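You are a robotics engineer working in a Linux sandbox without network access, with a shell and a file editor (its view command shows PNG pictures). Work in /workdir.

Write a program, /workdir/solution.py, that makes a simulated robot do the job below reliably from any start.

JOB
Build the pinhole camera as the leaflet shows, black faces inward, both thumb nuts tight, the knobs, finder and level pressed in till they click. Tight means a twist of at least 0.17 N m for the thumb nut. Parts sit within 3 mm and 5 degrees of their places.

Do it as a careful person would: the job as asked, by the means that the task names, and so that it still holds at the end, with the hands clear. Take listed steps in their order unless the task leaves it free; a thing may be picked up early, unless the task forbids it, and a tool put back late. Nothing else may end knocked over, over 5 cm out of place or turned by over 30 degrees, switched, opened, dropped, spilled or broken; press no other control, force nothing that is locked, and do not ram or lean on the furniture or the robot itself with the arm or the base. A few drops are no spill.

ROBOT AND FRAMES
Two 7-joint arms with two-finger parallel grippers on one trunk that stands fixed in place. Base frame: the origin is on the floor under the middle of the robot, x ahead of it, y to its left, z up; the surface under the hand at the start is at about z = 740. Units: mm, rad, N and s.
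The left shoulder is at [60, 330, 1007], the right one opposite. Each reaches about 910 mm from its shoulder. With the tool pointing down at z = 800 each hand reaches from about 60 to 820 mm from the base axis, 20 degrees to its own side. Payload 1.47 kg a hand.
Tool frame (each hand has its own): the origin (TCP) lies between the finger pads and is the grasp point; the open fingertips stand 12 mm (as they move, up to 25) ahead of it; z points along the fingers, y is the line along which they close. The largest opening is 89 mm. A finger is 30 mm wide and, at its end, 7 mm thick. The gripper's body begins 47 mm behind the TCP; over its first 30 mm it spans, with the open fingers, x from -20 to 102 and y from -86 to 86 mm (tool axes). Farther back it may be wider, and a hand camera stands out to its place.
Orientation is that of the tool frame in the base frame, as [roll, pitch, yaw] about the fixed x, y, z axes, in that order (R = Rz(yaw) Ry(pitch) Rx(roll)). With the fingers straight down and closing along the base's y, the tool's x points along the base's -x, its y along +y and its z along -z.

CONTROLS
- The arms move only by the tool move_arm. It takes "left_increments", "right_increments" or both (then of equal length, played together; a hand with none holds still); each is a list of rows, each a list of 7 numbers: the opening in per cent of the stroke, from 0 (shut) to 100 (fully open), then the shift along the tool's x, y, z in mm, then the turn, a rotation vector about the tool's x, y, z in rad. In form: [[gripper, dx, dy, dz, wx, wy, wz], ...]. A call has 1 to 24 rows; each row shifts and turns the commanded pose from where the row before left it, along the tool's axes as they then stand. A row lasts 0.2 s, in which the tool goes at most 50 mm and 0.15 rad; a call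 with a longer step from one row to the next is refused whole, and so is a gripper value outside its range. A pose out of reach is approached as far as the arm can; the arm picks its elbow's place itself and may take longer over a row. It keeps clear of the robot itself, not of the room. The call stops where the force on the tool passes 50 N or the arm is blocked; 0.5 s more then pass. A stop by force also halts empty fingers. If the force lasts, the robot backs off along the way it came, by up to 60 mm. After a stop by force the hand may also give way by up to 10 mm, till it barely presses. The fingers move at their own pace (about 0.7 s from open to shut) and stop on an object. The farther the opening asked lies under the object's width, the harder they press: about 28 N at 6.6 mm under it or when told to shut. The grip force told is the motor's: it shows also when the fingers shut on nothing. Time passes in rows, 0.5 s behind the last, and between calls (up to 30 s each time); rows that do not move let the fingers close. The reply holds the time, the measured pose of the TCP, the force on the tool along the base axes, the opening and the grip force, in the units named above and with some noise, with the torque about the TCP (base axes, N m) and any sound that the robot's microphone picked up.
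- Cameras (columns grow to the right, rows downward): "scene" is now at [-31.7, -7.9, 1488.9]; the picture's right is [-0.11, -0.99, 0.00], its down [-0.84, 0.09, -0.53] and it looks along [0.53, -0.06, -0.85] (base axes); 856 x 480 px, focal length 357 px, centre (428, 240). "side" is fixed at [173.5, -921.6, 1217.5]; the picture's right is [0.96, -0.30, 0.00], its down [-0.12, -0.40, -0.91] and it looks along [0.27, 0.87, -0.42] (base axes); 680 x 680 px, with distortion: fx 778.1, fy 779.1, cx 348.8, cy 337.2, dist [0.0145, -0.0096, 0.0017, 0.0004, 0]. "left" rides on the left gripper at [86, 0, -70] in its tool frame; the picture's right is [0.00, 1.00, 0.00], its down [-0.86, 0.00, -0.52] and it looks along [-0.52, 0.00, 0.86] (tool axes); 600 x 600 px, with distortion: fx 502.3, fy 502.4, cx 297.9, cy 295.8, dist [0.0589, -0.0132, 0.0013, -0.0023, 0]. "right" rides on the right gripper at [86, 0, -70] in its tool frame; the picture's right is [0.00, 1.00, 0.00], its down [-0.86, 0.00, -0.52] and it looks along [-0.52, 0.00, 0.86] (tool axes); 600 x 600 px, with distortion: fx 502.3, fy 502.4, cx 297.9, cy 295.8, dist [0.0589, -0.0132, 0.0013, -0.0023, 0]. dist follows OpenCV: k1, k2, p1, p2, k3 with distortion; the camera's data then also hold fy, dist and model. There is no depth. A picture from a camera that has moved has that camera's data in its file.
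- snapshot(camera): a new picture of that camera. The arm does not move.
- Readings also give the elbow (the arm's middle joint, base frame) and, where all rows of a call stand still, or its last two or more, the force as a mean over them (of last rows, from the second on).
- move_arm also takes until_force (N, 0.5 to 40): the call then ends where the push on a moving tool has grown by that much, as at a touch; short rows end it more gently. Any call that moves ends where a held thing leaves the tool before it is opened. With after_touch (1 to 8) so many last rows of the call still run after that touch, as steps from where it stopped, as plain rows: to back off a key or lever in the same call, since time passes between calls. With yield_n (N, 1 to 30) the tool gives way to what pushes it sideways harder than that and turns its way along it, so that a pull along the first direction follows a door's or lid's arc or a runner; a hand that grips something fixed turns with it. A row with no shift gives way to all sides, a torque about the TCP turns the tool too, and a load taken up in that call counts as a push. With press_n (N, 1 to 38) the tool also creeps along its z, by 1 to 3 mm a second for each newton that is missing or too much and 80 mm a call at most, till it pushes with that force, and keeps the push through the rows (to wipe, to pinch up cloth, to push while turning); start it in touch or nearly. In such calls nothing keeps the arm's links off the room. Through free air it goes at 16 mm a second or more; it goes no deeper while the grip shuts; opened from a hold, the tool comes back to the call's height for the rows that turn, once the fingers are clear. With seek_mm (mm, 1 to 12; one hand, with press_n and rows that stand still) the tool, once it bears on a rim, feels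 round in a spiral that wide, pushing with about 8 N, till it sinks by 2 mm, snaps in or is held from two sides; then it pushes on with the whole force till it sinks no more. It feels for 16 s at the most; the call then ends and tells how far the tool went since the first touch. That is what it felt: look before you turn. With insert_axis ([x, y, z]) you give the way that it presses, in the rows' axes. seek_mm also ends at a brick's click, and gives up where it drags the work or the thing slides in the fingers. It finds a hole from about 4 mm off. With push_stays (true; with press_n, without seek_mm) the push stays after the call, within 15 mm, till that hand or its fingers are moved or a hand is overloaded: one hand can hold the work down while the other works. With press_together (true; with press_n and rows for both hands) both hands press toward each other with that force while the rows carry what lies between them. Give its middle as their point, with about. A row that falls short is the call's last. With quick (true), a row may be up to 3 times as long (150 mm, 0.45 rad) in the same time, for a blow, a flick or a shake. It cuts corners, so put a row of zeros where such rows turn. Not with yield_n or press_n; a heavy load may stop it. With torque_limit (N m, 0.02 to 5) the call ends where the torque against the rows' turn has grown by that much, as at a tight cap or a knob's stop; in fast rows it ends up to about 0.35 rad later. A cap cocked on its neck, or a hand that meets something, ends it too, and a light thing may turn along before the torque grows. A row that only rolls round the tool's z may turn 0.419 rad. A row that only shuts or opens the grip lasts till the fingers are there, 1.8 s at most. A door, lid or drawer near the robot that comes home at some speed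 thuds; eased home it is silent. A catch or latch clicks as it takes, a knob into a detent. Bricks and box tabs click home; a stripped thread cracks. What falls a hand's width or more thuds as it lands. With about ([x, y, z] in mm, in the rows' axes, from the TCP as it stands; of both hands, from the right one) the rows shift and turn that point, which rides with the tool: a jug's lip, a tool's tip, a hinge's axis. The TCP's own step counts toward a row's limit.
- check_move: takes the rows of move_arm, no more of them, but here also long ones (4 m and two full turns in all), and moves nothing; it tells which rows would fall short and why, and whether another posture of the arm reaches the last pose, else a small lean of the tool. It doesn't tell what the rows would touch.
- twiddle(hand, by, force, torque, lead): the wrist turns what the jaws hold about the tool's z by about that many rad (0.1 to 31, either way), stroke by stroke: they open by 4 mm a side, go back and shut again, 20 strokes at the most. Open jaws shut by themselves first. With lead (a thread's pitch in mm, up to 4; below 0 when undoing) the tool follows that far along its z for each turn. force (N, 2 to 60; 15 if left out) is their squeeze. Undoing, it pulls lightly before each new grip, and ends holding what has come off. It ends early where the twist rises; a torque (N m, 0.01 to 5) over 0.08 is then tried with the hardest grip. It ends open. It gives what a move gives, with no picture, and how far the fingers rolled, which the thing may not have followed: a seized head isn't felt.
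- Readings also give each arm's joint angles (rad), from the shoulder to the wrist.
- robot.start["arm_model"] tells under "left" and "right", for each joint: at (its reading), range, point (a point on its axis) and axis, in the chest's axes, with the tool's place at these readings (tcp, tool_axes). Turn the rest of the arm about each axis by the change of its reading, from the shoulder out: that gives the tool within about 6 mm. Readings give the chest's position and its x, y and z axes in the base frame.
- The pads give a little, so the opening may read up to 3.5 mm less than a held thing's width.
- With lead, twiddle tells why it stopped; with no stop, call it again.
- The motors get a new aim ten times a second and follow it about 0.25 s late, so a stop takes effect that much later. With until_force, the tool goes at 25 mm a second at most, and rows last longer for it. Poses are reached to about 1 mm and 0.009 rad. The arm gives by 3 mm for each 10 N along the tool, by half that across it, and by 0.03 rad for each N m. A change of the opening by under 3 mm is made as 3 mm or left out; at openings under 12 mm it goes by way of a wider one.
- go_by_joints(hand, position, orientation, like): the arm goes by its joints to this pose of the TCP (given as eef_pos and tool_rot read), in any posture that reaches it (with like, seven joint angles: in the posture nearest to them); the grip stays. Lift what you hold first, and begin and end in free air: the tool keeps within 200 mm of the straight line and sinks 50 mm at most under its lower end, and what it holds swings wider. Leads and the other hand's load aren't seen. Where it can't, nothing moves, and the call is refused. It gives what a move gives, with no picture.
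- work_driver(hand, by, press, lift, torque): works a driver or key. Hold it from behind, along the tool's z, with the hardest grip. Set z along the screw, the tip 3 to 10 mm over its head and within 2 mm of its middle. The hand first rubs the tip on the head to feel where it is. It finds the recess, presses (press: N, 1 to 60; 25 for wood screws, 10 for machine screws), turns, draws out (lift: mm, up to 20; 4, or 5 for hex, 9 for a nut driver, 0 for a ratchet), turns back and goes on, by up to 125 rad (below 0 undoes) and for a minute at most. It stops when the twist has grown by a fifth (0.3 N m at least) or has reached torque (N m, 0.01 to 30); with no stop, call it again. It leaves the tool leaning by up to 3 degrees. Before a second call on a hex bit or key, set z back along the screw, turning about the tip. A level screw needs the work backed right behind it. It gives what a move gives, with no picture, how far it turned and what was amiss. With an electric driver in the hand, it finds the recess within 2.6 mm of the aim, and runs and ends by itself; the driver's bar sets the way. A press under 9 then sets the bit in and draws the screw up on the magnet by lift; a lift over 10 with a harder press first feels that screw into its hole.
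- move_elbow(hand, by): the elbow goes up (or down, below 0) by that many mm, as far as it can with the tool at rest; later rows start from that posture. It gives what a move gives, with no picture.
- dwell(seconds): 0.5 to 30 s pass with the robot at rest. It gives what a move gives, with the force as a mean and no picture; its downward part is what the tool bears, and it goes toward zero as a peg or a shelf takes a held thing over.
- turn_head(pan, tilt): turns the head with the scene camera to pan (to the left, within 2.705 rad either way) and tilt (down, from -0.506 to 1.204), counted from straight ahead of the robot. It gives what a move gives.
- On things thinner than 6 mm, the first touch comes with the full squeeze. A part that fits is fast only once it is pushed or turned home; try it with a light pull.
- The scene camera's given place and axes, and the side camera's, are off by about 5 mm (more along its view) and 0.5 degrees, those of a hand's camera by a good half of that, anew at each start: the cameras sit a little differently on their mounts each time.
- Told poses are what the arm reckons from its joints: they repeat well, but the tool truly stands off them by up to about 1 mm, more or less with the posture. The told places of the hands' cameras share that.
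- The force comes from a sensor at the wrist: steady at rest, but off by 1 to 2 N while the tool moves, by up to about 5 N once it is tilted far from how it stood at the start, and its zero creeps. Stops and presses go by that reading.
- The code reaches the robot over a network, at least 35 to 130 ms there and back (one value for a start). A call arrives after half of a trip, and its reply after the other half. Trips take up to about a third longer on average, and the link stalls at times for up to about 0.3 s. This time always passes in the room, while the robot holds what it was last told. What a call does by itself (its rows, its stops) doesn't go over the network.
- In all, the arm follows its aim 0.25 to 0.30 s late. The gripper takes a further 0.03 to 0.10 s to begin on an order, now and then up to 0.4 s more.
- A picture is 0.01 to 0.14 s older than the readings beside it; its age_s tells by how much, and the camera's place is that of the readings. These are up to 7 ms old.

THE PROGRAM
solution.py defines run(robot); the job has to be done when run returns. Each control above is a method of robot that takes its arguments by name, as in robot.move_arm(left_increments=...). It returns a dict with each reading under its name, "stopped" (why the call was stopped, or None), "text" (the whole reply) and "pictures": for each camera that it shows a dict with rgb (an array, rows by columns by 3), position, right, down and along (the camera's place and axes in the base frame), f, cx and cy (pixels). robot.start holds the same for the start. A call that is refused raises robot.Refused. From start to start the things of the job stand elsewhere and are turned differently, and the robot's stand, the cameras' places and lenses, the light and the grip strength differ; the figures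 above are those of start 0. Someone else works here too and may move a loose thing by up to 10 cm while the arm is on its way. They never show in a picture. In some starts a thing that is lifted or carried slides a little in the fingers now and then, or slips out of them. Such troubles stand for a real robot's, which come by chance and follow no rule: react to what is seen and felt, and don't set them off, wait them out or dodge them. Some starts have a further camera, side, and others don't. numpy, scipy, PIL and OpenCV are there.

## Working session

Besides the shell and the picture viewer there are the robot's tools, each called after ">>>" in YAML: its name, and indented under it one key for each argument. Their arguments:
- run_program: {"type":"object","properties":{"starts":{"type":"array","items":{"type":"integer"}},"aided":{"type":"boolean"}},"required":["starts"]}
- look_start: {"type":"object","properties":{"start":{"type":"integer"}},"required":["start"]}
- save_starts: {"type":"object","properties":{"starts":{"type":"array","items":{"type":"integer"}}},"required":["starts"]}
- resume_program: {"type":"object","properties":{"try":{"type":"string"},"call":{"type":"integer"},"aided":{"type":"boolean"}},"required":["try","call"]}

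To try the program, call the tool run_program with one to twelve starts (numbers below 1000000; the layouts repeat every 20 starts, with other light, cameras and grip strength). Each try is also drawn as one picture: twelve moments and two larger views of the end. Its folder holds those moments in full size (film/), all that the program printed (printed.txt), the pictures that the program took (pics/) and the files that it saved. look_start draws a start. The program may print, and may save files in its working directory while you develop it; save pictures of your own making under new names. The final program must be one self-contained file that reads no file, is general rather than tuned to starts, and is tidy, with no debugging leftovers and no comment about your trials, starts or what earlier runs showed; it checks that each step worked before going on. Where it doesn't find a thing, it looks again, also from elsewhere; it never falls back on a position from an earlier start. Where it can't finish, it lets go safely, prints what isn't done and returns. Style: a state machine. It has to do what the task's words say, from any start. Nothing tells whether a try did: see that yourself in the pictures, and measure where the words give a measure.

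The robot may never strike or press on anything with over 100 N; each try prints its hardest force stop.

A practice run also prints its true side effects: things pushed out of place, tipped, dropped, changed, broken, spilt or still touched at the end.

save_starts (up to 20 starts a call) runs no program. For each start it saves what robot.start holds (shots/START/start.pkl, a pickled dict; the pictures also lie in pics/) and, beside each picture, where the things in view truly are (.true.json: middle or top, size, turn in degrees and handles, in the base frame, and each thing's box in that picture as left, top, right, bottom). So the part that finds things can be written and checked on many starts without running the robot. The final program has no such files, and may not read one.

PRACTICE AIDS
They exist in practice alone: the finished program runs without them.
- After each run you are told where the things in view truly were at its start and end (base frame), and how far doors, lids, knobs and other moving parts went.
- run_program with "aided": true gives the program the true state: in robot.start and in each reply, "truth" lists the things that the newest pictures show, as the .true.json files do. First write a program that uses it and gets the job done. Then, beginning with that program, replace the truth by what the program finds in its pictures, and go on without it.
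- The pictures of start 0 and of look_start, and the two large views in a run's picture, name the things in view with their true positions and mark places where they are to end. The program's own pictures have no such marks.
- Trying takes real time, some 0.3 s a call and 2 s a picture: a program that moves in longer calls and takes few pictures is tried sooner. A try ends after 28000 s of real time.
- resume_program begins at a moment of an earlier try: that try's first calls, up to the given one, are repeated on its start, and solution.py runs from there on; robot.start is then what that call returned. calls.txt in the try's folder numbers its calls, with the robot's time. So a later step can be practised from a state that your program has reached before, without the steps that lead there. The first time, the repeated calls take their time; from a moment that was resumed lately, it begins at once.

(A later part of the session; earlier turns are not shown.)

```bash
cd /workdir/dev; cat p11_job.py; cat dbg.py
```

```text
# ---------------------------------------------------------------- the job as a state machine

CLICKS = ("knob", "level", "finder")
EASY, TRIES, PATIENCE = 6.5, 12, 9
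NUT_TWIST, NUT_LEAD, NUT_START = 0.24, 0.8, 6.8


def next_aim(tried):
    """The likeliest offset of a hole that was missed at the offsets tried (tool's x, y)."""
    cells = np.array(grid(np.arange(-4, 4.1, 0.25), np.arange(-3, 3.1, 0.25)))
    belief = (1 + ((cells / (1.0, 0.6)) ** 2).sum(1)) ** -2
    for miss in tried:
        belief *= 1 - 0.92 * np.exp(-(((cells - miss) / 0.6) ** 2).sum(1) ** 2)
    near = np.linalg.norm(cells[:, None] - cells, axis=2) < 0.55
    return cells[(near @ belief).argmax()]


class Job(Cell):
    """Each state is a method that does its work and returns the next state.

    step is the leaflet's step at hand, thing the part for it and plan the way to take it. target
    is where the part is to go: its seat (in the base's frame), or the table when staging.
    fast tells that the part was heard or felt to go home, and slack lists the steps whose nuts
    are run down but not tight yet.
    """

    def __init__(self, robot):
        super().__init__(robot)
        self.overview, self.head = [], None
        self.step = self.thing = self.plan = self.seat = self.target = self.last_seen = self.idle = None
        self.staging = self.fast = False
        self.tried, self.slack, self.shunned = [], [], set()
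        self.troubles = self.stagings = self.restarts = self.presses = 0

    @property
    def arm(self):
        return self.plan.arm

    @property
    def kind(self):
        return KINDS[STEPS[self.step][0]]

    def run(self, state):
        while state:
            note("==", state.__name__)  #D
            try:
                state = state()
            except (Trouble, self.robot.Refused) as trouble:
                print(f"{state.__name__}: {trouble}")
                note("TROUBLE", state.__name__, trouble)  #D
                self.troubles += 1
                state = self.recover if self.troubles < PATIENCE + 4 else None

    # Finding out how things stand

    def survey(self):
        """Pictures of the whole table, and a first look for the base."""
        order = sorted(self.arms, key=lambda arm: -arm.side * arm.T[1, 3])
        self.overview, self.bench = [], Bench()
        for arm in order:
            self.park(arm)
            self.overview.append((arm, arm.look()))
        for arm in order:
            middle = (490 + 60 * (-1) ** self.troubles * min(self.troubles, 1), arm.side * 120, TABLE)
            if self.travel(arm, arm.viewpoint(middle, 540 - 25 * self.troubles, -arm.side * 0.2)):
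                self.overview.append((arm, arm.look()))
            self.park(arm)
        self.head = self.head_view()
        self.bench.survey([view for _, view in self.overview], self.head, ("tray", "rack", "base"))
        if self.bench.missing("base"):
            raise Trouble("the base isn't found")
        return self.set_up

    def set_up(self):
        """Calibrates both hands on the base and reads the table with them."""
        for arm in self.arms:
            self.calibrate(arm)
        for arm, view in self.overview:
            view.T = view.tool @ arm.mount
        self.bench.things = [self.bench.base]
        for names in (("tray", "rack") + LARGE, SMALL):
            self.bench.survey([view for _, view in self.overview], self.head, names)
            self.look_for(names)
        self.surveyed = True
        return self.choose

    def choose(self):
        """Takes up the leaflet's next step, with the nearest part for it."""
        todo = [step for step in range(len(STEPS)) if step not in self.bench.built]
        if self.slack and STEPS[todo[0]][0] != "thumb nut":
            if self.step < todo[0]: self.step = todo[0]; checkpoint(self); self.step -= 1  #D
            return self.tighten
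        if not todo:
            return self.finish
        if todo[0] != self.step:
            self.step, self.shunned, self.last_seen, self.tried = todo[0], set(), None, []
            self.troubles = self.stagings = self.restarts = 0
            checkpoint(self)  #D
        seat = (self.bench.base.T @ STEPS[self.step][1])[:3, 3]
        things = self.bench.named(self.kind.name)
        if not things or self.last_seen is not None:
            return self.search
        self.thing = min(things, key=lambda thing: norm(thing.middle - seat))
        return self.make_plan if self.thing.slotted and self.kind.spin != 1 and not self.troubles else self.inspect

    def search(self):
        """Looks for a part whose place isn't known, first where it was last seen."""
        first, self.last_seen = self.last_seen, None
        self.look_for([self.kind.name], first, 0 if first is not None else self.troubles + 1)
        if not self.bench.named(self.kind.name):
            raise Trouble(f"no {self.kind.name} is found")
        return self.choose

    def inspect(self):
        """A close look at the part; after a mishap also at its holder or at the things around it."""
        thing = self.thing
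        if thing.slotted and self.troubles:
            self.locate_holder(thing)
        if self.examine(thing):
            for other in self.bench.neighbours(thing) if self.troubles and not thing.slotted else ():
                if not self.examine(other):
                    self.bench.things.remove(other)
            return self.make_plan
        if self.troubles or not thing.slotted:
            self.bench.forget(thing)
            self.last_seen = thing.middle
        raise Trouble(f"the {thing.kind.name} isn't where it was seen")

    # Taking a part

    def make_plan(self):
        """Chooses hand and grasp: straight to the seat, or else by way of the table."""
        kind, bench = self.kind, self.bench
        solids, seat = bench.solids(self.thing), bench.base.T @ STEPS[self.step][1]
        picks = Sites(alike(kind, self.thing.T), solids, askew=0.8 if kind.spin else 0.3)
        seats = Sites([seat @ likeness for likeness in kind.likenesses()], solids, kind.fall,
                      steepest=0.04 if kind.name == "thumb nut" else STEEPEST)
        costs = {arm: 0.4 * arm.parked for arm in self.arms}
        plan = direct = self.first_possible(plans(kind, picks, seats, costs))
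        if self.stagings < 5 and (direct is None or direct.cost > EASY):
            limit = direct.cost - 2.5 if direct else np.inf
            stands = leading_on(kind, stages(kind, kind.stands, bench, solids), [seats], costs, limit)
            plan = self.first_possible(plans(kind, picks, stands, costs)) or direct
            for rest in rests_from(kind, self.thing.T)[::-1]:
                if plan is None:
                    stops = leading_on(kind, stages(kind, [rest], bench, solids), [seats, stands], costs)
                    plan = self.first_possible(plans(kind, picks, stops, costs))
            plan = plan or self.first_possible(handovers(kind, picks, seats, costs))
            if plan is None and not self.stagings:
                stops = stages(kind, rests_from(kind, self.thing.T), bench, solids)
                plan = self.first_possible(plans(kind, Sites(picks.poses, solids, askew=0.8), stops, costs))
        if FORCE(self): plan = self.first_possible(handovers(kind, picks, seats, costs)) or plan  #D
        if DRAGGED(self): return self.shove  #D
        if plan is None:
            if not self.shunned and not self.thing.slotted and self.troubles < PATIENCE:
                return self.shove
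            self.shunned = set()
            raise Trouble(f"no way to take the {kind.name}")
        self.adopt(plan, plan is not direct)
        note("plan", kind.name, "STAGE" * self.staging, plan.arm.hand, plan.cost, "tip", apply(plan.grasp.G, (0, 0, tip_at(plan.grasp.width))), "tilts", tilts(plan.pick.tool) * 57.3, tilts(plan.place.tool) * 57.3, "gap", plan.pick.gap, "early", plan.place.early)  #D
        return self.approach

    def shove(self):
        """Moves a part that can't be taken where it lies into the open, pushing and dragging by turns."""
        thing = self.thing
        self.troubles += 1
        arms = sorted(self.arms, key=lambda arm: -arm.side * thing.middle[1])
        for dragging in (True, False) if self.troubles % 2 else (False, True):
            for arm, tool, stroke in itertools.islice(shoves(thing, self.bench, arms, dragging), 6 * thing.sure):
                arm.grip = 0.0
                if self.travel(arm, raised(tool, 25)) and arm.reaches([tool, pose(stroke) @ tool]):
                    thing.T = pose(0.92 * self.sweep(arm, tool, stroke, -1.5 if dragging else 1)) @ thing.T
                    return self.inspect
        if not thing.sure:
            self.bench.forget(thing)
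        raise Trouble(f"no way to take the {self.kind.name}")

    def adopt(self, plan, staging):
        self.plan, self.staging, self.target = plan, staging, plan.place.part
        self.seat = inv(self.bench.base.T) @ plan.place.part

    def first_possible(self, candidates):
        """The first of some plans that the arm can go through, by the robot's own word."""
        refused = set()
        for plan in candidates:
            if plan.sort not in self.shunned | refused:
                if self.within_reach(plan):
                    return plan
                refused.add(plan.sort)
                if len(refused) == 10:
                    break
        return None

    def approach(self):
        """Goes to the part with the fingers just wide enough, and looks at it once more."""
        arm, pick, thing = self.arm, self.plan.pick, self.thing
        arm.grip = 100 * pick.gap / STROKE
        if not self.travel(arm, pick.tool @ shift(z=-BACK_OFF)) or not arm.reaches([pick.tool]):
            self.shunned.add(self.plan.sort)
            return self.make_plan
        view = arm.look()
        find = self.bench.refind(thing, [view], False)
        show("approach", view, find, thing)  #D
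        if not find:
            raise Trouble(f"the {self.kind.name} isn't seen before the fingers")
        found = spun_like(self.kind, find.T, thing.T)
        change, thing.T = found @ inv(thing.T), found
        far, angle = apart(change @ pick.part, pick.part)
        if far > 7 or angle > 0.15:
            raise Trouble(f"the {self.kind.name} doesn't lie as it did")
        pick.part, pick.tool = change @ pick.part, change @ pick.tool
        return self.grip

    def shut(self, arm, plan):
        """Shuts the fingers, which must stop at the width of the part."""
        width = plan.grasp.width
        arm.set_gap(0)
        note("gap", arm.gap, width, arm.force)  #D
        if not -min(3.0, 0.6 * width) < arm.gap - width < 1.5:
            arm.set_gap(plan.pick.gap)
            self.shunned.add(plan.sort)
            raise Trouble("the grip missed")
        arm.load_width = min(arm.gap, width)

    def grip(self):
        arm, pick, grasp = self.arm, self.plan.pick, self.plan.grasp
        arm.follow(backed(pick.tool, BACK_OFF - 5))
        if not arm.follow([pick.tool], until_force=8) and apart(arm.T, pick.tool)[0] > 2:
            self.shunned.add(self.plan.sort)
            raise Trouble("the fingers met something")
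        arm.settle(pick.tool, (0, 0, 15))
        self.shut(arm, self.plan)
        miss = inv(arm.T) @ pick.tool
        arm.load = self.kind.shape, pose(miss[:3, 3] * (1, 0, 1), rot(rotvec(miss) * (0, 1, 0))) @ inv(grasp.G)
        self.bench.things = [thing for thing in self.bench.things if thing is not self.thing]
        if not arm.follow([cleared(arm.aim, arm.balls(), self.obstacles())], stride=16) and arm.stopped:
            raise Trouble(f"the {self.kind.name} can't be lifted")
        return self.hand_over if self.plan.then else self.carry

    def hand_over(self):
        """Gives the part to the other hand, which takes it in the way that the seat needs."""
        giver, plan = self.arm, self.plan.then
        taker, shape = plan.arm, self.kind.shape
        self.shunned.add(self.plan.sort)
        if not self.travel(giver, self.plan.place.tool):
            raise Trouble(f"no way to carry the {self.kind.name}")
        self.measure_load(giver, giver.look())
        part, taker.grip = giver.T @ giver.load[1], 100 * plan.pick.gap / STROKE
        tool, hand = part @ plan.grasp.G, (hand_shape(round(giver.gap)), giver.T)
        if not (self.move(taker, tool @ shift(z=-70), [hand, (shape, part)]) and taker.reaches([tool])
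                and taker.follow(backed(tool, 25, 0), stride=15, until_force=5)):
            raise Trouble("the hands don't get together")
        taker.settle(tool, PINCH)
        show("handover", taker.look(), [(shape, part)])  #D
        self.shut(taker, plan)
        taker.load, giver.load = (shape, inv(plan.grasp.G)), None
        giver.set_gap(self.plan.place.gap)
        giver.follow(backed(giver.aim, 70), stride=15)
        self.adopt(plan, False)
        self.park(giver, [(hand_shape(round(taker.gap)), taker.T), (shape, part)])
        return self.carry

    # Setting it in place

    def over_target(self, height):
        """The tool's pose that holds the part so high over where it is to go."""
        return raised(self.target @ inv(self.arm.load[1]), height)

    def foot(self):
        """The middle of the held part's lower end in the tool frame."""
        shape = self.kind.shape
        return apply(inv(self.over_target(0)), self.target[:3, 3] - shape.lowest(self.target[:3, :3]) * UP)

    def height(self):
        return self.arm.T[2, 3] - self.over_target(0)[2, 3]

    def offset(self):
        """How far the part's foot is from over its place, across and along the jaws."""
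        return self.sideways() @ (apply(self.arm.T, self.foot()) - apply(self.over_target(0), self.foot()))

    def sideways(self):
        across = unit(self.arm.T[:3, 1] * (1, 1, 0))
        return np.array([cross(across, UP), across])

    def sight(self, doubt=False):
        """Measures the part in the fingers and the camera under it in one picture."""
        arm = self.arm
        view = arm.look()
        if doubt:
            self.measure_load(arm, view)
        else:
            arm.load = arm.load[0], self.fit_load(arm, view, arm.load[1])[0]
        held = [(arm.load[0], view.tool @ arm.load[1])]
        if not self.staging:
            if not self.locate_base(view, held) and doubt:
                self.find_base(arm)
            self.target = self.locate_host(view, self.kind.hosts, held) @ self.seat
        show("sight", view, held + [self.bench.base.solid])  #D

    def carry(self):
        """Brings the part over its place, which may have moved meanwhile."""
        arm = self.arm
        for _ in range(4):
            if not self.travel(arm, cleared(self.over_target(0), arm.balls(), self.obstacles())):
                self.shunned.add(self.plan.sort)
                raise Trouble(f"no way to carry the {self.kind.name}")
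            self.sight(True)
            if norm(self.offset()) < 20:
< truncated lines 309-373 >
            arm.load, height = (arm.load[0], inv(arm.T) @ raised(arm.T @ arm.load[1], mark - height)), mark
        touched = arm.T
        arm.follow([raised(arm.aim, 3)], rest=1)
        if len(self.tried) % 4 == 0:
            self.sight(height > self.kind.entry[0] - 3)
        self.tried.append(self.offset() + self.sideways() @ (apply(touched, self.foot()) - apply(arm.T, self.foot())))
        aside = next_aim(self.tried)
        arm.settle(pose(aside @ self.sideways()) @ self.over_target(height + 3), self.foot())
        note("retry", len(self.tried), "missed", self.tried[-1], "aim", aside)  #D
        return self.insert

    def draw_out(self):
        """Draws out a part that sticks half way, and may have tilted in the fingers, for a new start."""
        arm = self.arm
        self.restarts += 1
        if self.restarts % 4 == 0:
            raise Trouble(f"the {self.kind.name} sticks half way")
        arm.follow([raised(arm.aim, self.kind.entry[0] + 12 - self.height())], stride=6)
        return self.carry

    def let_go(self):
        arm = self.arm
        arm.load = None
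        arm.set_gap(self.plan.place.gap)
        arm.follow(backed(arm.aim, 30), stride=10)
        arm.grip = max(arm.grip, 60)
        arm.follow([raised(arm.aim, 25)], rest=1)

    def release(self):
        arm = self.arm
        self.plan.place.tool = arm.T
        self.let_go()
        self.presses = 0
        return self.press if self.kind.name in CLICKS else self.verify

    # Fastening and checking it

    def spin(self, wrist, **options):
        """Turns the part in the fingers about its own axis till the wrist stands at an angle."""
        arm, start = self.arm, self.arm.aim
        axis = pose(apply(start, self.foot()))
        angles = np.linspace(0, arm.chain.sense * arm.q[6] - wrist, 19)
        done = arm.follow([axis @ turn(z=angle) @ inv(axis) @ start for angle in angles], **options)
        self.target = spun_like(self.kind, self.target, arm.T @ arm.load[1])
        self.seat = inv(self.bench.base.T) @ self.target
        return done

    def start_thread(self):
        """Turns the nut on as far as the wrist goes; a light pull then tells whether it has caught."""
        arm = self.arm
        arm.follow([raised(arm.aim, -1)])
        self.spin(2.6, torque_limit=0.1)
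        note("on", self.height(), arm.force, arm.q[6])  #D
        for _ in range(5):
            arm.follow([raised(arm.aim, 1)], rest=2)
            note("pull", self.height(), arm.force - self.idle)  #D
            if arm.force[2] < self.idle[2] - 1.5:
                arm.follow([raised(arm.aim, -1)])
                return self.run_down
        return self.draw_out

    def run_down(self):
        """Takes the nut by its very middle and spins it down its post till it meets the top plate."""
        arm = self.arm
        middle = apply(arm.T, self.foot())
        arm.load = None
        arm.set_gap(33)
        arm.settle(pose(middle + (3 + tip_at(25)) * UP, rot((yaw_of(arm.T) + math.pi) * UP) @ DOWN))
        for _ in range(4):
            reply = arm.call("twiddle", hand=arm.hand, by=20.0, force=15, torque=0.06, lead=NUT_LEAD)
            if reply["stopped"]:
                break
        self.plan.place.gap, self.fast = arm.gap, "torque" in (reply["stopped"] or "")
        return self.release

    def tighten(self):
        """One hand holds the camera down by one nut while the other turns the other nut tight."""
        bench, step = self.bench, self.slack[0]
        seat = STEPS[step][1]
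        near, far = (apply(bench.base.T, seat[:3, 3] * (k, 1, 1)) for k in (1, -1))
        arms = sorted(self.arms, key=lambda arm: arm.side * (far - near)[1])
        for arm, helper, needed in ((*arms, True), (*arms[::-1], True), (*arms, False), (*arms[::-1], False)):
            over = self.plumb(arm, near + (4 + tip_at(25)) * UP, 40)
            arm.grip = 100 * 40 / STROKE
            if self.travel(arm, raised(over, 35)) and (self.hold_down(helper, far + 14 * UP, over) or not needed):
                break
        else:
            raise Trouble("no way to the thumb nut")
        if not self.locate_base(arm.look()):
            raise Trouble("the camera isn't made out")
        over = pose(apply(bench.base.T, seat[:3, 3]) - near) @ over
        if not arm.follow([raised(over, 30), over], until_force=8):
            raise Trouble("the fingers met something")
        arm.settle(over)
        reply = arm.call("twiddle", hand=arm.hand, by=8.0, force=30, torque=NUT_TWIST, lead=NUT_LEAD / 8)
        for each in (arm, helper):
            each.follow([raised(each.aim, 40 * (not each.parked))], stride=15)
        if "torque" not in (reply["stopped"] or ""):
            raise Trouble("the thumb nut isn't tight yet")
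        self.slack.remove(step)
        return self.choose

    def press(self):
        """Presses the part home with the shut fingertips."""
        arm, shape = self.arm, self.kind.shape
        tool, arm.grip = self.plumb(arm, self.target[:3, 3] + (shape.hi[2] + tip_at(0)) * UP, 0), 0.0
        self.bench.things.append(Thing(self.kind, raised(self.target, min(self.kind.entry[0], 15))))
        moved = self.travel(arm, raised(tool, 24))
        self.bench.things.pop()
        if not moved:
            raise Trouble(f"no way to press the {self.kind.name}")
        self.presses += 1
        arm.follow([raised(tool, lift) for lift in (19, 15, 12, 9, 6, 4, 2, 0, -2, -4)], until_force=4)
        note("touch", arm.T[2, 3] - tool[2, 3])  #D
        if arm.stopped and arm.T[2, 3] - tool[2, 3] < 8:
            arm.play([[0.0] * 7] * 8, press_n=23 + 5 * self.presses if self.kind.name in CLICKS else 8)
        note("pressed", arm.T[2, 3] - tool[2, 3], arm.force)  #D
        self.fast = self.rig.clicked
        arm.follow([raised(tool, 25)], stride=10)
        arm.grip = 60
        arm.follow([raised(tool, 55)], rest=1)
        return self.verify

    def verify(self):
        """Looks whether the part sits on its seat, if need be from a second side."""
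        bench, shape, view = self.bench, self.kind.shape, self.arm.look()
        pressed = self.kind.name not in CLICKS or self.presses > 1
        for second in (False, True):
            if second:
                top = self.target[:3, 3] + shape.hi[2] * UP
                view = self.view_of(self.arm, top, 190, (0.6, 0.4), None, (bench.base,), [view]) or view
            self.locate_base(view, [(shape, self.target)])
            seat = bench.base.T @ self.seat
            T, share, count = fit(shape, seat, [view], (0.5, 0.5, 2, 0.005, 0.005, 0.01), about=seat[:3, 3],
                                  others=[bench.base.solid], reaches=COARSE[1:])
            note("verify", (inv(seat) @ T)[:3, 3], rotvec(inv(seat) @ T) * 57.3, share, count)  #D
            show("verify", view, [(shape, T), bench.base.solid])  #D
            if self.fast or pressed and share > 0.42 and apart(seat, T)[0] < 2.7:
                bench.build(self.step)
                self.slack += [self.step] * (self.kind.name == "thumb nut")
                return self.choose
        if self.presses < 1 + (self.kind.name in CLICKS) and self.kind.name != "thumb nut":
            return self.press
        if self.kind.name != "thumb nut" and self.restarts < 3:
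            return self.retake
        self.last_seen = seat[:3, 3]
        raise Trouble(f"the {self.kind.name} isn't seen on its seat")

    def retake(self):
        """Takes a part that hasn't gone home up again, just where it was let go."""
        arm, plan = self.arm, self.plan
        self.restarts += 1
        plan.pick = Site(plan.place.tool @ inv(plan.grasp.G), plan.place.tool, plan.place.gap, 0.0)
        arm.grip = 100 * plan.pick.gap / STROKE
        if not self.travel(arm, plan.pick.tool @ shift(z=-BACK_OFF)):
            raise Trouble(f"no way back to the {self.kind.name}")
        return self.grip

    # When something has gone wrong, and at the end

    def recover(self):
        """Frees the hands and takes the step up anew, or gives up."""
        if self.plan and self.bench.missing(self.kind.name) > 0 and self.last_seen is None:
            self.last_seen = self.arm.T[:3, 3]
        for arm in self.arms:
            if arm.load:
                self.put_down(arm)
            elif not arm.parked:
                self.withdraw(arm)
        if self.troubles >= PATIENCE:
            return self.finish
        return self.choose if self.surveyed else self.survey

    def put_down(self, arm):
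        """Sets the part in the fingers on a free spot of the table, or else where it was taken.
        A baffle's ends look alike: one that hasn't gone on its pins is taken to be upside down."""
        kind, plan = self.kind, self.plan
        arm.follow([cleared(arm.aim, arm.balls(), self.obstacles())], stride=10)
        stops = [stages(kind, rests, self.bench, self.bench.solids()).best(arm, plan.grasp)[1]
                 for rests in (rests_from(kind, plan.pick.part), kind.rests)]
        home = plan.pick if plan.pick.part[2, 3] < TABLE + 130 else None
        with contextlib.suppress(Trouble):
            for plan.place in filter(None, (stops[0], home, stops[1])):
                self.target = plan.place.part
                if self.travel(arm, self.over_target(25)):
                    break
        self.last_seen = arm.T[:3, 3]
        if arm.load and self.lower(-5, 3) < 5 and norm(self.offset()) < 10:
            upended = kind.name == "baffle" and len(self.tried) == TRIES
            self.bench.things.append(Thing(kind, kind.upended(self.target) if upended else self.target))
            self.last_seen, self.tried = None, []
        self.let_go()

    def finish(self):
        """Takes both hands clear and says what is left to do."""
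        left = [name for step, (name, _) in enumerate(STEPS) if step not in self.bench.built]
        left += ["tightening a thumb nut"] * len(self.slack)
        print("Not done: " + ", ".join(left) if left else "The camera is built.")
        self.troubles = 2 * PATIENCE
        for arm in self.arms:
            self.park(arm)


def run(robot):
    job = Job(robot)
    job.run(job.survey)


# ---- development only
import pickle, time, os, traceback, re
_LOG=open('log.txt','a'); _N=[0,0,0.0]; _T0=time.time()
def _f(a):
    if isinstance(a,(float,np.floating)): return f'{a:.2f}'
    if isinstance(a,np.ndarray): return '['+' '.join(f'{x:.1f}' for x in a.ravel())+']'
    if isinstance(a,(list,tuple)): return '('+' '.join(map(_f,a))+')'
    return str(a)
def note(*a):
    if isinstance(a[0],str) and a[0]=='==': a=a+(f'call {_N[0]} t {_N[2]:.0f} real {time.time()-_T0:.0f}',)
    print(*map(_f,a),file=_LOG,flush=True)
def show(tag,view,items,thing=None):
    if thing is not None:
        ok=items; f=ok or _JOB[0].bench.doubt; items=[(f.kind.shape,f.T)]
        note(tag,thing.kind.name,'moved' if ok else 'NOT FOUND',f.middle-thing.middle,apart(f.T,thing.T)[1]*57.3,'zz',f.T[2,2],'merit',f.merit,f.purity,f.support,f.halo)
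    _N[1]+=1
    d=dict({k:v for k,v in view.__dict__.items() if k not in('tones','ridges')},blinds=[],rgb=cv2.imencode('.webp',view.rgb[...,::-1],[cv2.IMWRITE_WEBP_QUALITY,95])[1])
    d['gap']=view.blinds[0][0].boxes[3,1,1]*2-17 if view.blinds else 0
    pickle.dump((d,[((sh.solids,sh.discs,sh.lines,sh.step),T) for sh,T in items]),open(f'v{_N[1]:03d}_{tag}.pkl','wb'))
    note('pic',f'v{_N[1]:03d}_{tag}')
class _Proxy:
    def __init__(self,r): self.r=r; self.start=r.start; self.Refused=r.Refused
    def __getattr__(self,name):
        f=getattr(self.r,name)
        def g(**k):
            _N[0]+=1
            r=f(**k)
            if 'time' in r: _N[2]=r['time']
            if r.get('stopped'): note('STOPPED',name,r['stopped'])
            for key in r:
                if 'sound' in key or 'hear' in key: note('SOUND',key,r[key])
            x={k:r[k] for k in r if not re.search("eef_pos|tool_rot|ft_force|mean force|moment|finger_gap|gripper_force|joint|elbow|chest|head pan|^time|^text|^pictures|^stopped|heard|truth",k)}
            if x and name not in("snapshot","check_move") and (name!="move_arm" or "seek_mm" in k or "torque_limit" in k): note("TEXT",x)
            return r
        return g
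VERBOSE=True
def checkpoint(job):
    if _N[0]==0 and RESUME: return
    b=job.bench; _JOB[0]=job
    d=dict(things=[(t.kind.name,t.T,t.slotted) for t in b.things],clutter=[(sh.hi[0],T) for sh,T in b.clutter],table=b.table,built=b.built,slack=job.slack,
        arms=[{k:v for k,v in a.__dict__.items() if k not in('rig','chain','load')} for a in job.arms],start=_START)
    pickle.dump(d,open(f'ck{job.step:02d}.pkl','wb')); note('CHECKPOINT step',job.step,STEPS[job.step][0],'call',_N[0])
def restore(robot,path):
    d=pickle.load(open(path,'rb')); now=robot.start; robot.start=d['start']; job=Job(robot); b=job.bench
    _START.update(d['start'])
    for n,T,s in d['things']: b.things.append(Thing(KINDS.get(n,PROP),T)); b.things[-1].slotted=s
    b.clutter=[(Shape([cyl(2*r,(0,100),'print')],step=30),T) for r,T in d['clutter']]; b.table=d['table']; [b.build(s) for s in d['built']]; job.surveyed=True; job.slack=d.get('slack',[]); _JOB[0]=job
    for a,x in zip(job.arms,d['arms']): a.__dict__.update(x)
    return job
_START={}; _JOB=[None]
RESUME=None
FORCE=lambda job: False
DROPS=[]; DRAGS=[]
def DRAGGED(job):
    if job.step in DRAGS and job.thing.sure and not job.thing.slotted:
        DRAGS.remove(job.step); job.troubles+=job.troubles%2; note('DEVDRAG'); return True
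_carry=Job.carry
def carry(self):
    if self.step in DROPS:
        DROPS.remove(self.step); DRAGS.append(self.step); arm=self.arm; rng=np.random.default_rng(_N[0])
        goal=cleared(self.over_target(0),arm.balls(),self.obstacles()); a=arm.aim
        p=a[:3,3]+(goal[:3,3]-a[:3,3])*rng.uniform(0.15,0.7)
        self.travel(arm,cleared(pose(p,rot(rng.normal(0,0.08,3))@a[:3,:3]),arm.balls(),self.obstacles()))
        note('DEVDROP',self.kind.name,arm.T[:3,3]); arm.load=None; arm.set_gap(arm.gap+12); arm.set_gap(0)
        raise Trouble('dropped on purpose')
    return _carry(self)
Job.carry=carry
STRESS=None
def run(robot):
    robot=_Proxy(robot)
    if STRESS:
        k=int(os.environ.get('K',0) or abs(hash(tuple(robot.start['left_eef_pos'])))); note('cwd',os.getcwd())
        m=re.search(r'start(\d+)',os.getcwd()); DROPS[:]=STRESS.get(int(m.group(1))) if m and int(m.group(1)) in STRESS else list(STRESS.values())[k%len(STRESS)]; note('DROPS',list(DROPS))
    try:
        if RESUME:
            job=restore(robot,RESUME); job.run(job.choose)
        else:
            _START.update({k:robot.start[k] for k in robot.start.keys() if k not in('pictures','truth')})
            _START['pictures']={h:{k:(np.zeros((2,2,3),np.uint8) if k=='rgb' else robot.start['pictures'][h][k]) for k in robot.start['pictures'][h].keys()} for h in HANDS}
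            _JOB[0]=job=Job(robot); job.run(job.survey)
    except Exception:
        note('CRASH',traceback.format_exc()); print('CRASH')
```

```bash
cd /workdir/dev; cat p10_cell.py
```

```text
# ---------------------------------------------------------------- moving and looking

PINCH = np.array([0.0, 0.0, 16.0])


@functools.lru_cache(maxsize=None)
def blanket(height):
    """A layer over the whole table that stands for things whose places aren't known."""
    return Shape([box(1000, 1600, (0, height), "print")], step=500), shift(500, 0, TABLE)


def slide_cost(shape, A, B, pinch):
    """The evidence that it takes to believe in a slide from pose A to B. A turn about the pinch
    or a slide downward is likelier than any other."""
    x, y, z = apply(B @ inv(A), pinch) - pinch
    return 0.25 * gone(shape, A, B) + 0.7 * math.hypot(x, y, max(z, 0))


class Cell:
    """The robot at its bench."""

    def __init__(self, robot):
        self.robot, self.rig, self.bench = robot, Rig(robot), Bench()
        self.arms, self.surveyed = self.rig.arms, False

    def obstacles(self, height=75, more=()):
        return Obstacles([*self.bench.solids(), *more, blanket(height if self.surveyed else 105)])

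    def make_room(self, arm):
        for other in self.arms:
            if other is not arm and not other.parked:
                self.park(other)

    def move(self, arm, goal, more=()):
        """Moves an arm to goal, over what is in the way and any more solids; tells whether it got there."""
        for _ in range(2):
            paths = itertools.islice(routes(arm, goal, self.obstacles(more=more)), 0, 9, 2)
            path = next((path for path in paths if len(path) < 24 and arm.reaches(path)), None)
            if path is None:
                break
            if arm.follow(path, rest=1):
                arm.way_back = path[-2::-1]
                return True
            note("SHORT", arm.hand, apart(arm.T, goal), arm.stopped, arm.q)  #D
            if arm.stopped and "force" in arm.stopped:
                raise Trouble(f"the {arm.hand} arm has met something")
        note("no route", arm.hand, goal[:3, 3])  #D
        return False

    def travel(self, arm, goal):
        self.make_room(arm)
        return self.move(arm, goal)

    def park(self, arm, more=()):
        """Takes an arm up and aside, if need be back the way it came, to see its half of the table."""
        goals = [arm.viewpoint((480, arm.side * 390, TABLE), 540, heading) for heading in (0, 0.8, -0.8)]
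        while not any(self.move(arm, goal, more) for goal in goals) and arm.way_back:
            path, arm.way_back = arm.way_back, []
            arm.follow(path)
        arm.parked = True

    def withdraw(self, arm):
        """Draws an empty hand back along its fingers and up."""
        back = arm.aim @ shift(z=-20)
        arm.follow([back, cleared(back, arm.balls(), self.obstacles())], stride=15)

    def within_reach(self, plan):
        """Asks the robot whether the arm can go through a plan."""
        arm, path = plan.arm, []
        here, q = arm.aim, arm.q
        for site in (plan.pick, plan.place):
            above = raised(site.tool, 90)
            leg, q = swing(arm.chain, here, q, above)
            path, here = path + leg[2:-1:2] + [above, site.tool, above], above
        self.make_room(arm)
        return len(path) < 24 and arm.reaches(path[:-1])

    def plumb(self, arm, place, gap):
        """A handy pose of the tool at a place, with the fingers straight down."""
        tools = [pose(place, self.bench.base.T[:3, :3] @ rot(k * math.pi / 4 * UP) @ DOWN) for k in range(8)]
        Q, costs = arm.chain.solve(tools, arm.q)
        obstacles = Obstacles(self.bench.solids())
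        costs += 0.3 * np.abs(Q[:, 6] - arm.q[6]) - [room_for([tool], gap, obstacles, 3.0) for tool in tools]
        return tools[costs.argmin()]

    def head_view(self):
        return View(self.robot.snapshot(camera="scene")["pictures"]["scene"])

    def view_of(self, arm, target, far, leans=(0.3, 0.54, 0.1), heading=None, without=(), unlike=()):
        """A picture of a point from a pose that the arm gets to easily, or None. The line of sight
        may be hidden by the things without, and is to differ from those of the views unlike."""
        outward = math.atan2(target[1] - arm.side * 330, target[0] - 60)
        choices = grid((far, far + 60, far + 140), np.arange(-5, 7) * math.pi / 6, leans)
        tools = np.array([arm.viewpoint(target, *choice) for choice in choices])
        Q, costs = arm.chain.solve(tools, arm.q)
        for k, (distance, bearing, lean) in enumerate(choices):
            costs[k] += (distance - far) / 30 + 0.4 * leans.index(lean) + (
                0.3 * abs(Q[k, 6] - arm.q[6]) if heading is None else 2 * abs(wrap(bearing - outward - heading)))
            costs[k] += sum(8 * max(0.0, 0.9 - angle_between((tools[k] @ arm.mount)[:3, 3] - target, view.eye - target))
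                            for view in unlike)
        obstacles, balls, tries = self.obstacles(40), arm.balls(), 0
        for k in np.argsort(costs)[:np.isfinite(costs).sum()]:
            eye = (tools[k] @ arm.mount)[:3, 3]
            hidden = any(shape.cast(apply(inv(T), eye), (target - eye)[None] @ T[:3, :3], 4.0)[0][0] < 0.9
                         for shape, T in self.bench.solids(*without))
            if not hidden and is_free([tools[k]], balls, obstacles):
                if self.travel(arm, tools[k]):
                    return arm.look()
                tries += 1
                if tries == 4:
                    break
        return None

    def handiest_view(self, target, *wishes):
        """As view_of, by the arm that is nearer or at work already, else by the other."""
        arms = sorted(self.arms, key=lambda arm: 150 * arm.parked - arm.side * target[1])
        return next(filter(None, (self.view_of(arm, target, *wishes) for arm in arms)), None)

    def examine(self, thing):
        """Looks closely how a thing lies, from more sides while in doubt; tells whether it was found."""
        views, find = [], None
        for count, leans in enumerate(((0.4, 0.6, 0.15), (0.6, 0.8, 0.3), (0.8, 0.6), (0.8, 0.6))):
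            view = self.handiest_view(thing.middle, 190 + thing.kind.shape.radius, leans, None, (thing,), views)
            if view:
                views.append(view)
                find = self.bench.refind(thing, views, True)
                show("inspect", views[-1], find, thing)  #D
            merit, support = (1.15, 0.55) if len(views) > 1 else (1.4, 0.68)
            thing.sure = find is not None and find.merit > merit and find.support > support
            if (thing.sure or count) and (find is None or find.clear):
                break
        if find:
            thing.T = find.T
        return find is not None

    def look_for(self, names, first=None, attempt=0):
        """Looks over the table, patch by patch, as long as things of the kinds named are missing.
        A doubtful find counts only when no patch has shown a better one. Each attempt has other views."""
        places, views, fallen = grid((380, 620), (0, 320, -320)), [], self.surveyed
        heading, leans = ((0, (0.1, 0.3)), (1.6, (0.45, 0.2)), (-1.6, (0.45, 0.2)))[attempt % 3]
        if attempt % 2:
            places = grid((300, 520), (160, -160, 450, -450)) + grid((760,), (300, -300))
        if first is not None:
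            places = [first[:2]] + sorted(places, key=lambda place: norm(place - first[:2]))
        for x, y in places:
            if all(self.bench.missing(name) <= 0 for name in names):
                return
            view = self.handiest_view(np.array([x, y, TABLE]), 360, leans, heading, self.bench.things)
            if view:
                if view.sees(self.bench.base.middle[None])[0]:
                    self.locate_base(view)
                views.append(view)
                readings = [self.bench.read(view)]
                for name in names:
                    self.bench.seek(name, readings, CLEAR, fallen)
                show("search", view, [t.solid for t in self.bench.named(*names)] + [self.bench.base.solid])  #D
        readings = [self.bench.read(view) for view in views]
        for name in names:
            self.bench.seek(name, readings, FOUND, fallen)

    def calibrate(self, arm):
        """Measures how an arm's camera sits, from views of the base, and finds the base exactly."""
        base = self.bench.base
        target = base.T[:3, 3] + 35 * UP
        views = [self.view_of(arm, target, far, (lean,), heading, (base,)) for heading, lean, far in
                 ((0, 0.1, 260), (1.9, 0.54, 240), (0, 0.7, 240), (-1.9, 0.54, 240))]
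        views = [view for view in views if view]
        readings, results = [Reading(view) for view in views], []
        for T in (base.T, base.T @ turn(z=math.pi)) if len(views) > 1 else ():
            for _ in range(2):
                for view in views:
                    view.T = view.tool @ arm.mount
                offsets = [-nudge(base.kind.shape, level(T), reading) for reading in readings]
                mount, T, share = calibrate(base.kind.shape, level(T), views, arm.mount, offsets)
            results.append((share, mount, T))
        share, mount, T = max(results, key=lambda result: result[0], default=(0, None, None))
        note("calibrate", arm.hand, len(views), [r[0] for r in results])  #D
        if share < 0.62:
            raise Trouble("the base can't be made out")
        arm.mount, base.T = mount, level(T)

    def locate_base(self, view, others=()):
        """Fits the camera, as far as it is built, to a view; tells whether it was seen."""
        base = self.bench.base
        shape, others = base.kind.shape, list(others) + self.bench.solids(base)

        def fitted(T, loose):
            freedom = (loose, loose, 0.6, 0.0002, 0.0002, 0.01 * loose)
            return fit(shape, level(T), [view], freedom, others=near_to(others, shape, T), reaches=COARSE[1:])

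        T, share, evidence = fitted(base.T, 1.2)
        note("base", (T - base.T)[:3, 3], wrap(yaw_of(T) - yaw_of(base.T)) * 57.3, share, evidence)  #D
        if share < 0.55:
            starts = [snap(shape, base.T @ turn(z=yaw), view, 12, others) for yaw in (0, -0.05, 0.05)]
            if evidence < 35:
                reading = Reading(view, self.bench.table, others)
                places = seeds(base.kind, [reading], 3, self.bench.floor) + [base.middle]
                finds = self.bench.finds(base.kind, [reading], places, 3, (base,))
                starts += [nearer_way(find.T, base.T) for find in finds[:2]]
            moved = max((fitted(start, 4.0) for start in starts), key=lambda result: result[2])
            note("base moved?", (moved[0] - base.T)[:3, 3], moved[1:])  #D
            if moved[2] > max(1.25 * evidence + 8, 30):
                T, share, evidence = moved
        if evidence > (18 if share > 0.42 else 30):
            base.T = level(T)
        return evidence > 18

    def locate_holder(self, thing):
        """Finds anew the holder that a part stands in; the parts in it go with it."""
        bench = self.bench
        holder = bench.holder_of(thing)
        group = [holder] + [other for other in bench.things if other.slotted and bench.holder_of(other) is holder]
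        view = self.handiest_view(holder.middle, 420, (0.1, 0.3), 0, bench.things)
        for find in bench.finds(holder.kind, [bench.read(view, *group)], [holder.middle], 3, group) if view else ():
            change = level(nearer_way(find.T, holder.T)) @ inv(holder.T)
            note("holder", holder.kind.name, apply(change, holder.middle) - holder.middle, yaw_of(change) * 57.3, find.merit)  #D
            for each in group:
                each.T = change @ each.T

    def find_base(self, arm):
        """Looks for the base past the part in the fingers: crosswise, from either side, from higher up."""
        for lift, side, spin in ((50, 0, QUARTER), (0, 0, 0), (0, 1, 0), (90, 0, 0), (180, 1, 0)):
            view = self.look_aside(arm, side, lift, spin)
            if self.locate_base(view, [(arm.load[0], view.tool @ arm.load[1])]):
                show("aside", view, [self.bench.base.solid])  #D
                return view
        raise Trouble("the camera isn't made out")

    def locate_host(self, view, names, others):
        """The base's frame as the built parts named have it, which may sit a little off."""
        bench = self.bench
        if not names:
            return bench.base.T
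        host = assembled(tuple(step for step in bench.built if STEPS[step][0] in names), False)
        rest = assembled(tuple(step for step in bench.built if STEPS[step][0] not in names))
        T, share, _ = fit(host, bench.base.T, [view], (0.4, 0.4, 0.6, 0.0002, 0.0002, 0.004), bench.base.T[:3, :3],
                          others=[(rest, bench.base.T), *others])
        note("host", (inv(bench.base.T) @ T)[:3, 3], wrap(yaw_of(T) - yaw_of(bench.base.T)) * 57.3, share)  #D
        return level(T)

    def fit_load(self, arm, view, H, loose=False):
        """Fits the pose H of the part in the fingers to a view; returns the pose and its evidence.
        A part can roll only in a shallow grip, and a slight rise is the view's error of depth."""
        shape, axes, about = arm.load[0], view.tool[:3, :3], apply(view.tool, PINCH)
        start, others = view.tool @ H, [self.bench.base.solid]
        trials = [(start, (0.6, 0.25, 0.1, 0.003, 0.003, 0.002))]
        if loose:
            _, y, z = apply(H, shape.points).T
            pinched = z[(np.abs(y) > arm.load_width / 2 - 1) & (z < tip_at(arm.gap))]
            shallow = len(pinched) == 0 or np.ptp(pinched) < 14
            roll = 0.01 if shallow else 0.002
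            swings = [(0, pitch) for pitch in (0, -0.035, 0.035, -0.08, 0.08, -0.2, 0.2)]
            swings += [(k * angle, 0) for k, angle in grid(BOTH, (0.035, 0.08)[:1 + (shape.radius > 25)]) if shallow]
            swung = [twist(np.array([0, 0, 0, *swing, 0]), axes, about) @ start for swing in swings]
            trials = [(T, (0.6, 0.3, 0.6, roll, 0.03, 0.002)) for T in swung]
            for T in swung[:1] + swung[3:7]:
                trials.append((snap(shape, T, view, 12, others, axes.T[::2]), (2, 0.3, 2, roll, 0.05, 0.002)))
        results = [fit(shape, T, [view], freedom, axes, about, others, COARSE[1:] if loose else FINE)
                   for T, freedom in trials]
        T, share, evidence = max(results, key=lambda result: result[2] - slide_cost(shape, start, result[0], about))
        rise, points = (apply(T @ inv(start), about) - about)[2], apply(T, shape.points)
        if loose and 0 < rise < 3.5:
            sight = points[points[:, 2] < points[:, 2].min() + 3].mean(0) - view.eye
            T = pose(sight * rise / max(-sight[2], 60)) @ T
        D = inv(view.tool) @ T @ inv(H)  #D
        note("loose" if loose else "load", apply(D, PINCH) - PINCH, rotvec(D)[:2] * 57.3, share, evidence)  #D
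        return inv(view.tool) @ T, evidence

    def has_slid(self, arm, view, held, slid):
        """Whether a view speaks clearly for the second of two fits of the part in the fingers."""
        shape, poses = arm.load[0], view.tool @ np.array([held[0], slid[0]])
        gains, areas = self.bench.read(view).score(shape, poses)
        lead = slid[1] - held[1] + 15 * (gains[1] - gains[0]) / (areas.max() + 200)
        doubt = (0.5 + 0.05 * abs(held[1])) * (1 if gone(shape, *poses) > 2 else 4)
        note("lead", lead, "needs", doubt + slide_cost(shape, *poses, apply(view.tool, PINCH)))  #D
        return lead > doubt + slide_cost(shape, *poses, apply(view.tool, PINCH))

    def look_aside(self, arm, side=0, lift=0, spin=0.0):
        """A picture from a little before or behind the camera, or with the hand spun; it then comes back."""
        here, obstacles = arm.aim, Obstacles(self.bench.solids())
        up = cleared(raised(here, lift), arm.balls(), self.obstacles())
        asides = sorted((pose(60 * k * self.bench.base.T[:3, 1]) @ up for k in BOTH),
                        key=lambda T: T[:3, 3] @ -(here @ arm.mount)[:3, 2], reverse=bool(side))
        if spin:
            asides = [pose(up[:3, 3], rot(k * spin * UP) @ up[:3, :3]) for k in BOTH]
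        aside = next((T for T in asides if is_free(between(up, T, 6), arm.balls(), obstacles, 10.0)
                      and arm.reaches([up, T])), raised(up, 30))
        arm.follow([up, aside], stride=20, rest=1)
        view = arm.look()
        arm.follow([up, here], stride=20, rest=1)
        return view

    def measure_load(self, arm, view):
        """Looks whether the part has slid in the fingers, and makes sure of a long slide."""
        shape, H = arm.load
        held, slid = (self.fit_load(arm, view, H, loose) for loose in (False, True))
        moved = self.has_slid(arm, view, held, slid)
        if moved and gone(shape, held[0], slid[0]) > 2:
            show("slid", view, [(shape, view.tool @ slid[0]), (shape, view.tool @ held[0])])  #D
            view = self.look_aside(arm)
            held, slid = (self.fit_load(arm, view, T) for T, _ in (held, slid))
            moved = self.has_slid(arm, view, held, slid)
            show("slid2", view, [(shape, view.tool @ slid[0]), (shape, view.tool @ held[0])])  #D
            note("SLID" * int(moved))  #D
        arm.load = shape, (slid if moved else held)[0]

    def sweep(self, arm, tool, stroke, lift):
        """Feels down to a pose and makes a stroke at a lift over the touch; returns how far it went."""
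        arm.follow([raised(tool, height) for height in (19, 14, 9, 5, 3, 1, -1, -3)], until_force=3)
        start = raised(arm.aim, lift)
        if arm.aim[2, 3] - tool[2, 3] < 3:
            arm.follow([start], rest=1)
            arm.follow([pose(stroke) @ start], stride=6, until_force=7)
        moved = (arm.T - start)[:3, 3] * (1, 1, 0)
        note("shoved", arm.hand, lift, start[2, 3] - tool[2, 3], tilts(tool) * 57.3, stroke, moved, arm.force)  #D
        back = pose(-5 * unit(stroke) * (lift > 0)) @ arm.aim
        arm.follow([back, raised(back, 40)], stride=10)
        return moved

    def hold_down(self, arm, point, worker):
        """Sets the shut fingertips on a point and bears down, leaning away from the other hand,
        which is to spin about its z at the pose worker. Tells whether there was a way."""
        tips, radii = hand_balls(0)
        away = math.atan2(*(point - worker[:3, 3])[1::-1])
        tools = []
        for lean, bearing, spin in grid((0.3, 0.45, 0.6), (0, -0.6, 0.6), np.arange(4) * QUARTER):
            T = turn(z=away + bearing) @ turn(y=lean) @ turn(z=spin) @ pose(rotation=DOWN)
            points = apply(T, tips[radii == 0])
            tools.append(pose(point - points[points[:, 2] < points[:, 2].min() + 0.5].mean(0)) @ T)
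        sweep = Shape([cyl(216, (-160, -45), "print"), cyl(130, (-400, 25), "print")], step=200)
        Q, costs = arm.chain.solve(tools, arm.q)
        obstacles = Obstacles(self.bench.solids())
        for k, tool in enumerate(tools):
            room = Obstacles([(sweep, worker)]).room(apply(tool, tips), radii, 60.0)
            free = room > 20 and room_for([raised(tool, 4)], 0, obstacles) > 2
            costs[k] += tilts(tool) + 0.1 * abs(Q[k, 6] - arm.q[6]) - room / 20 if free else np.inf
        arm.grip = 0.0
        for k in np.argsort(costs)[:min(np.isfinite(costs).sum(), 8)]:
            if self.move(arm, raised(tools[k], 22)) and arm.reaches([raised(tools[k], -4)]):
                arm.follow([raised(tools[k], lift) for lift in (16, 11, 7, 4, 2, 0, -2, -4)], until_force=4)
                arm.play([[0.0] * 7] * 5, press_n=10, push_stays=True)
                note("held down", arm.hand, tilts(tools[k]) * 57.3, (arm.T - tools[k])[:3, 3], arm.force)  #D
                return True
        return False
```

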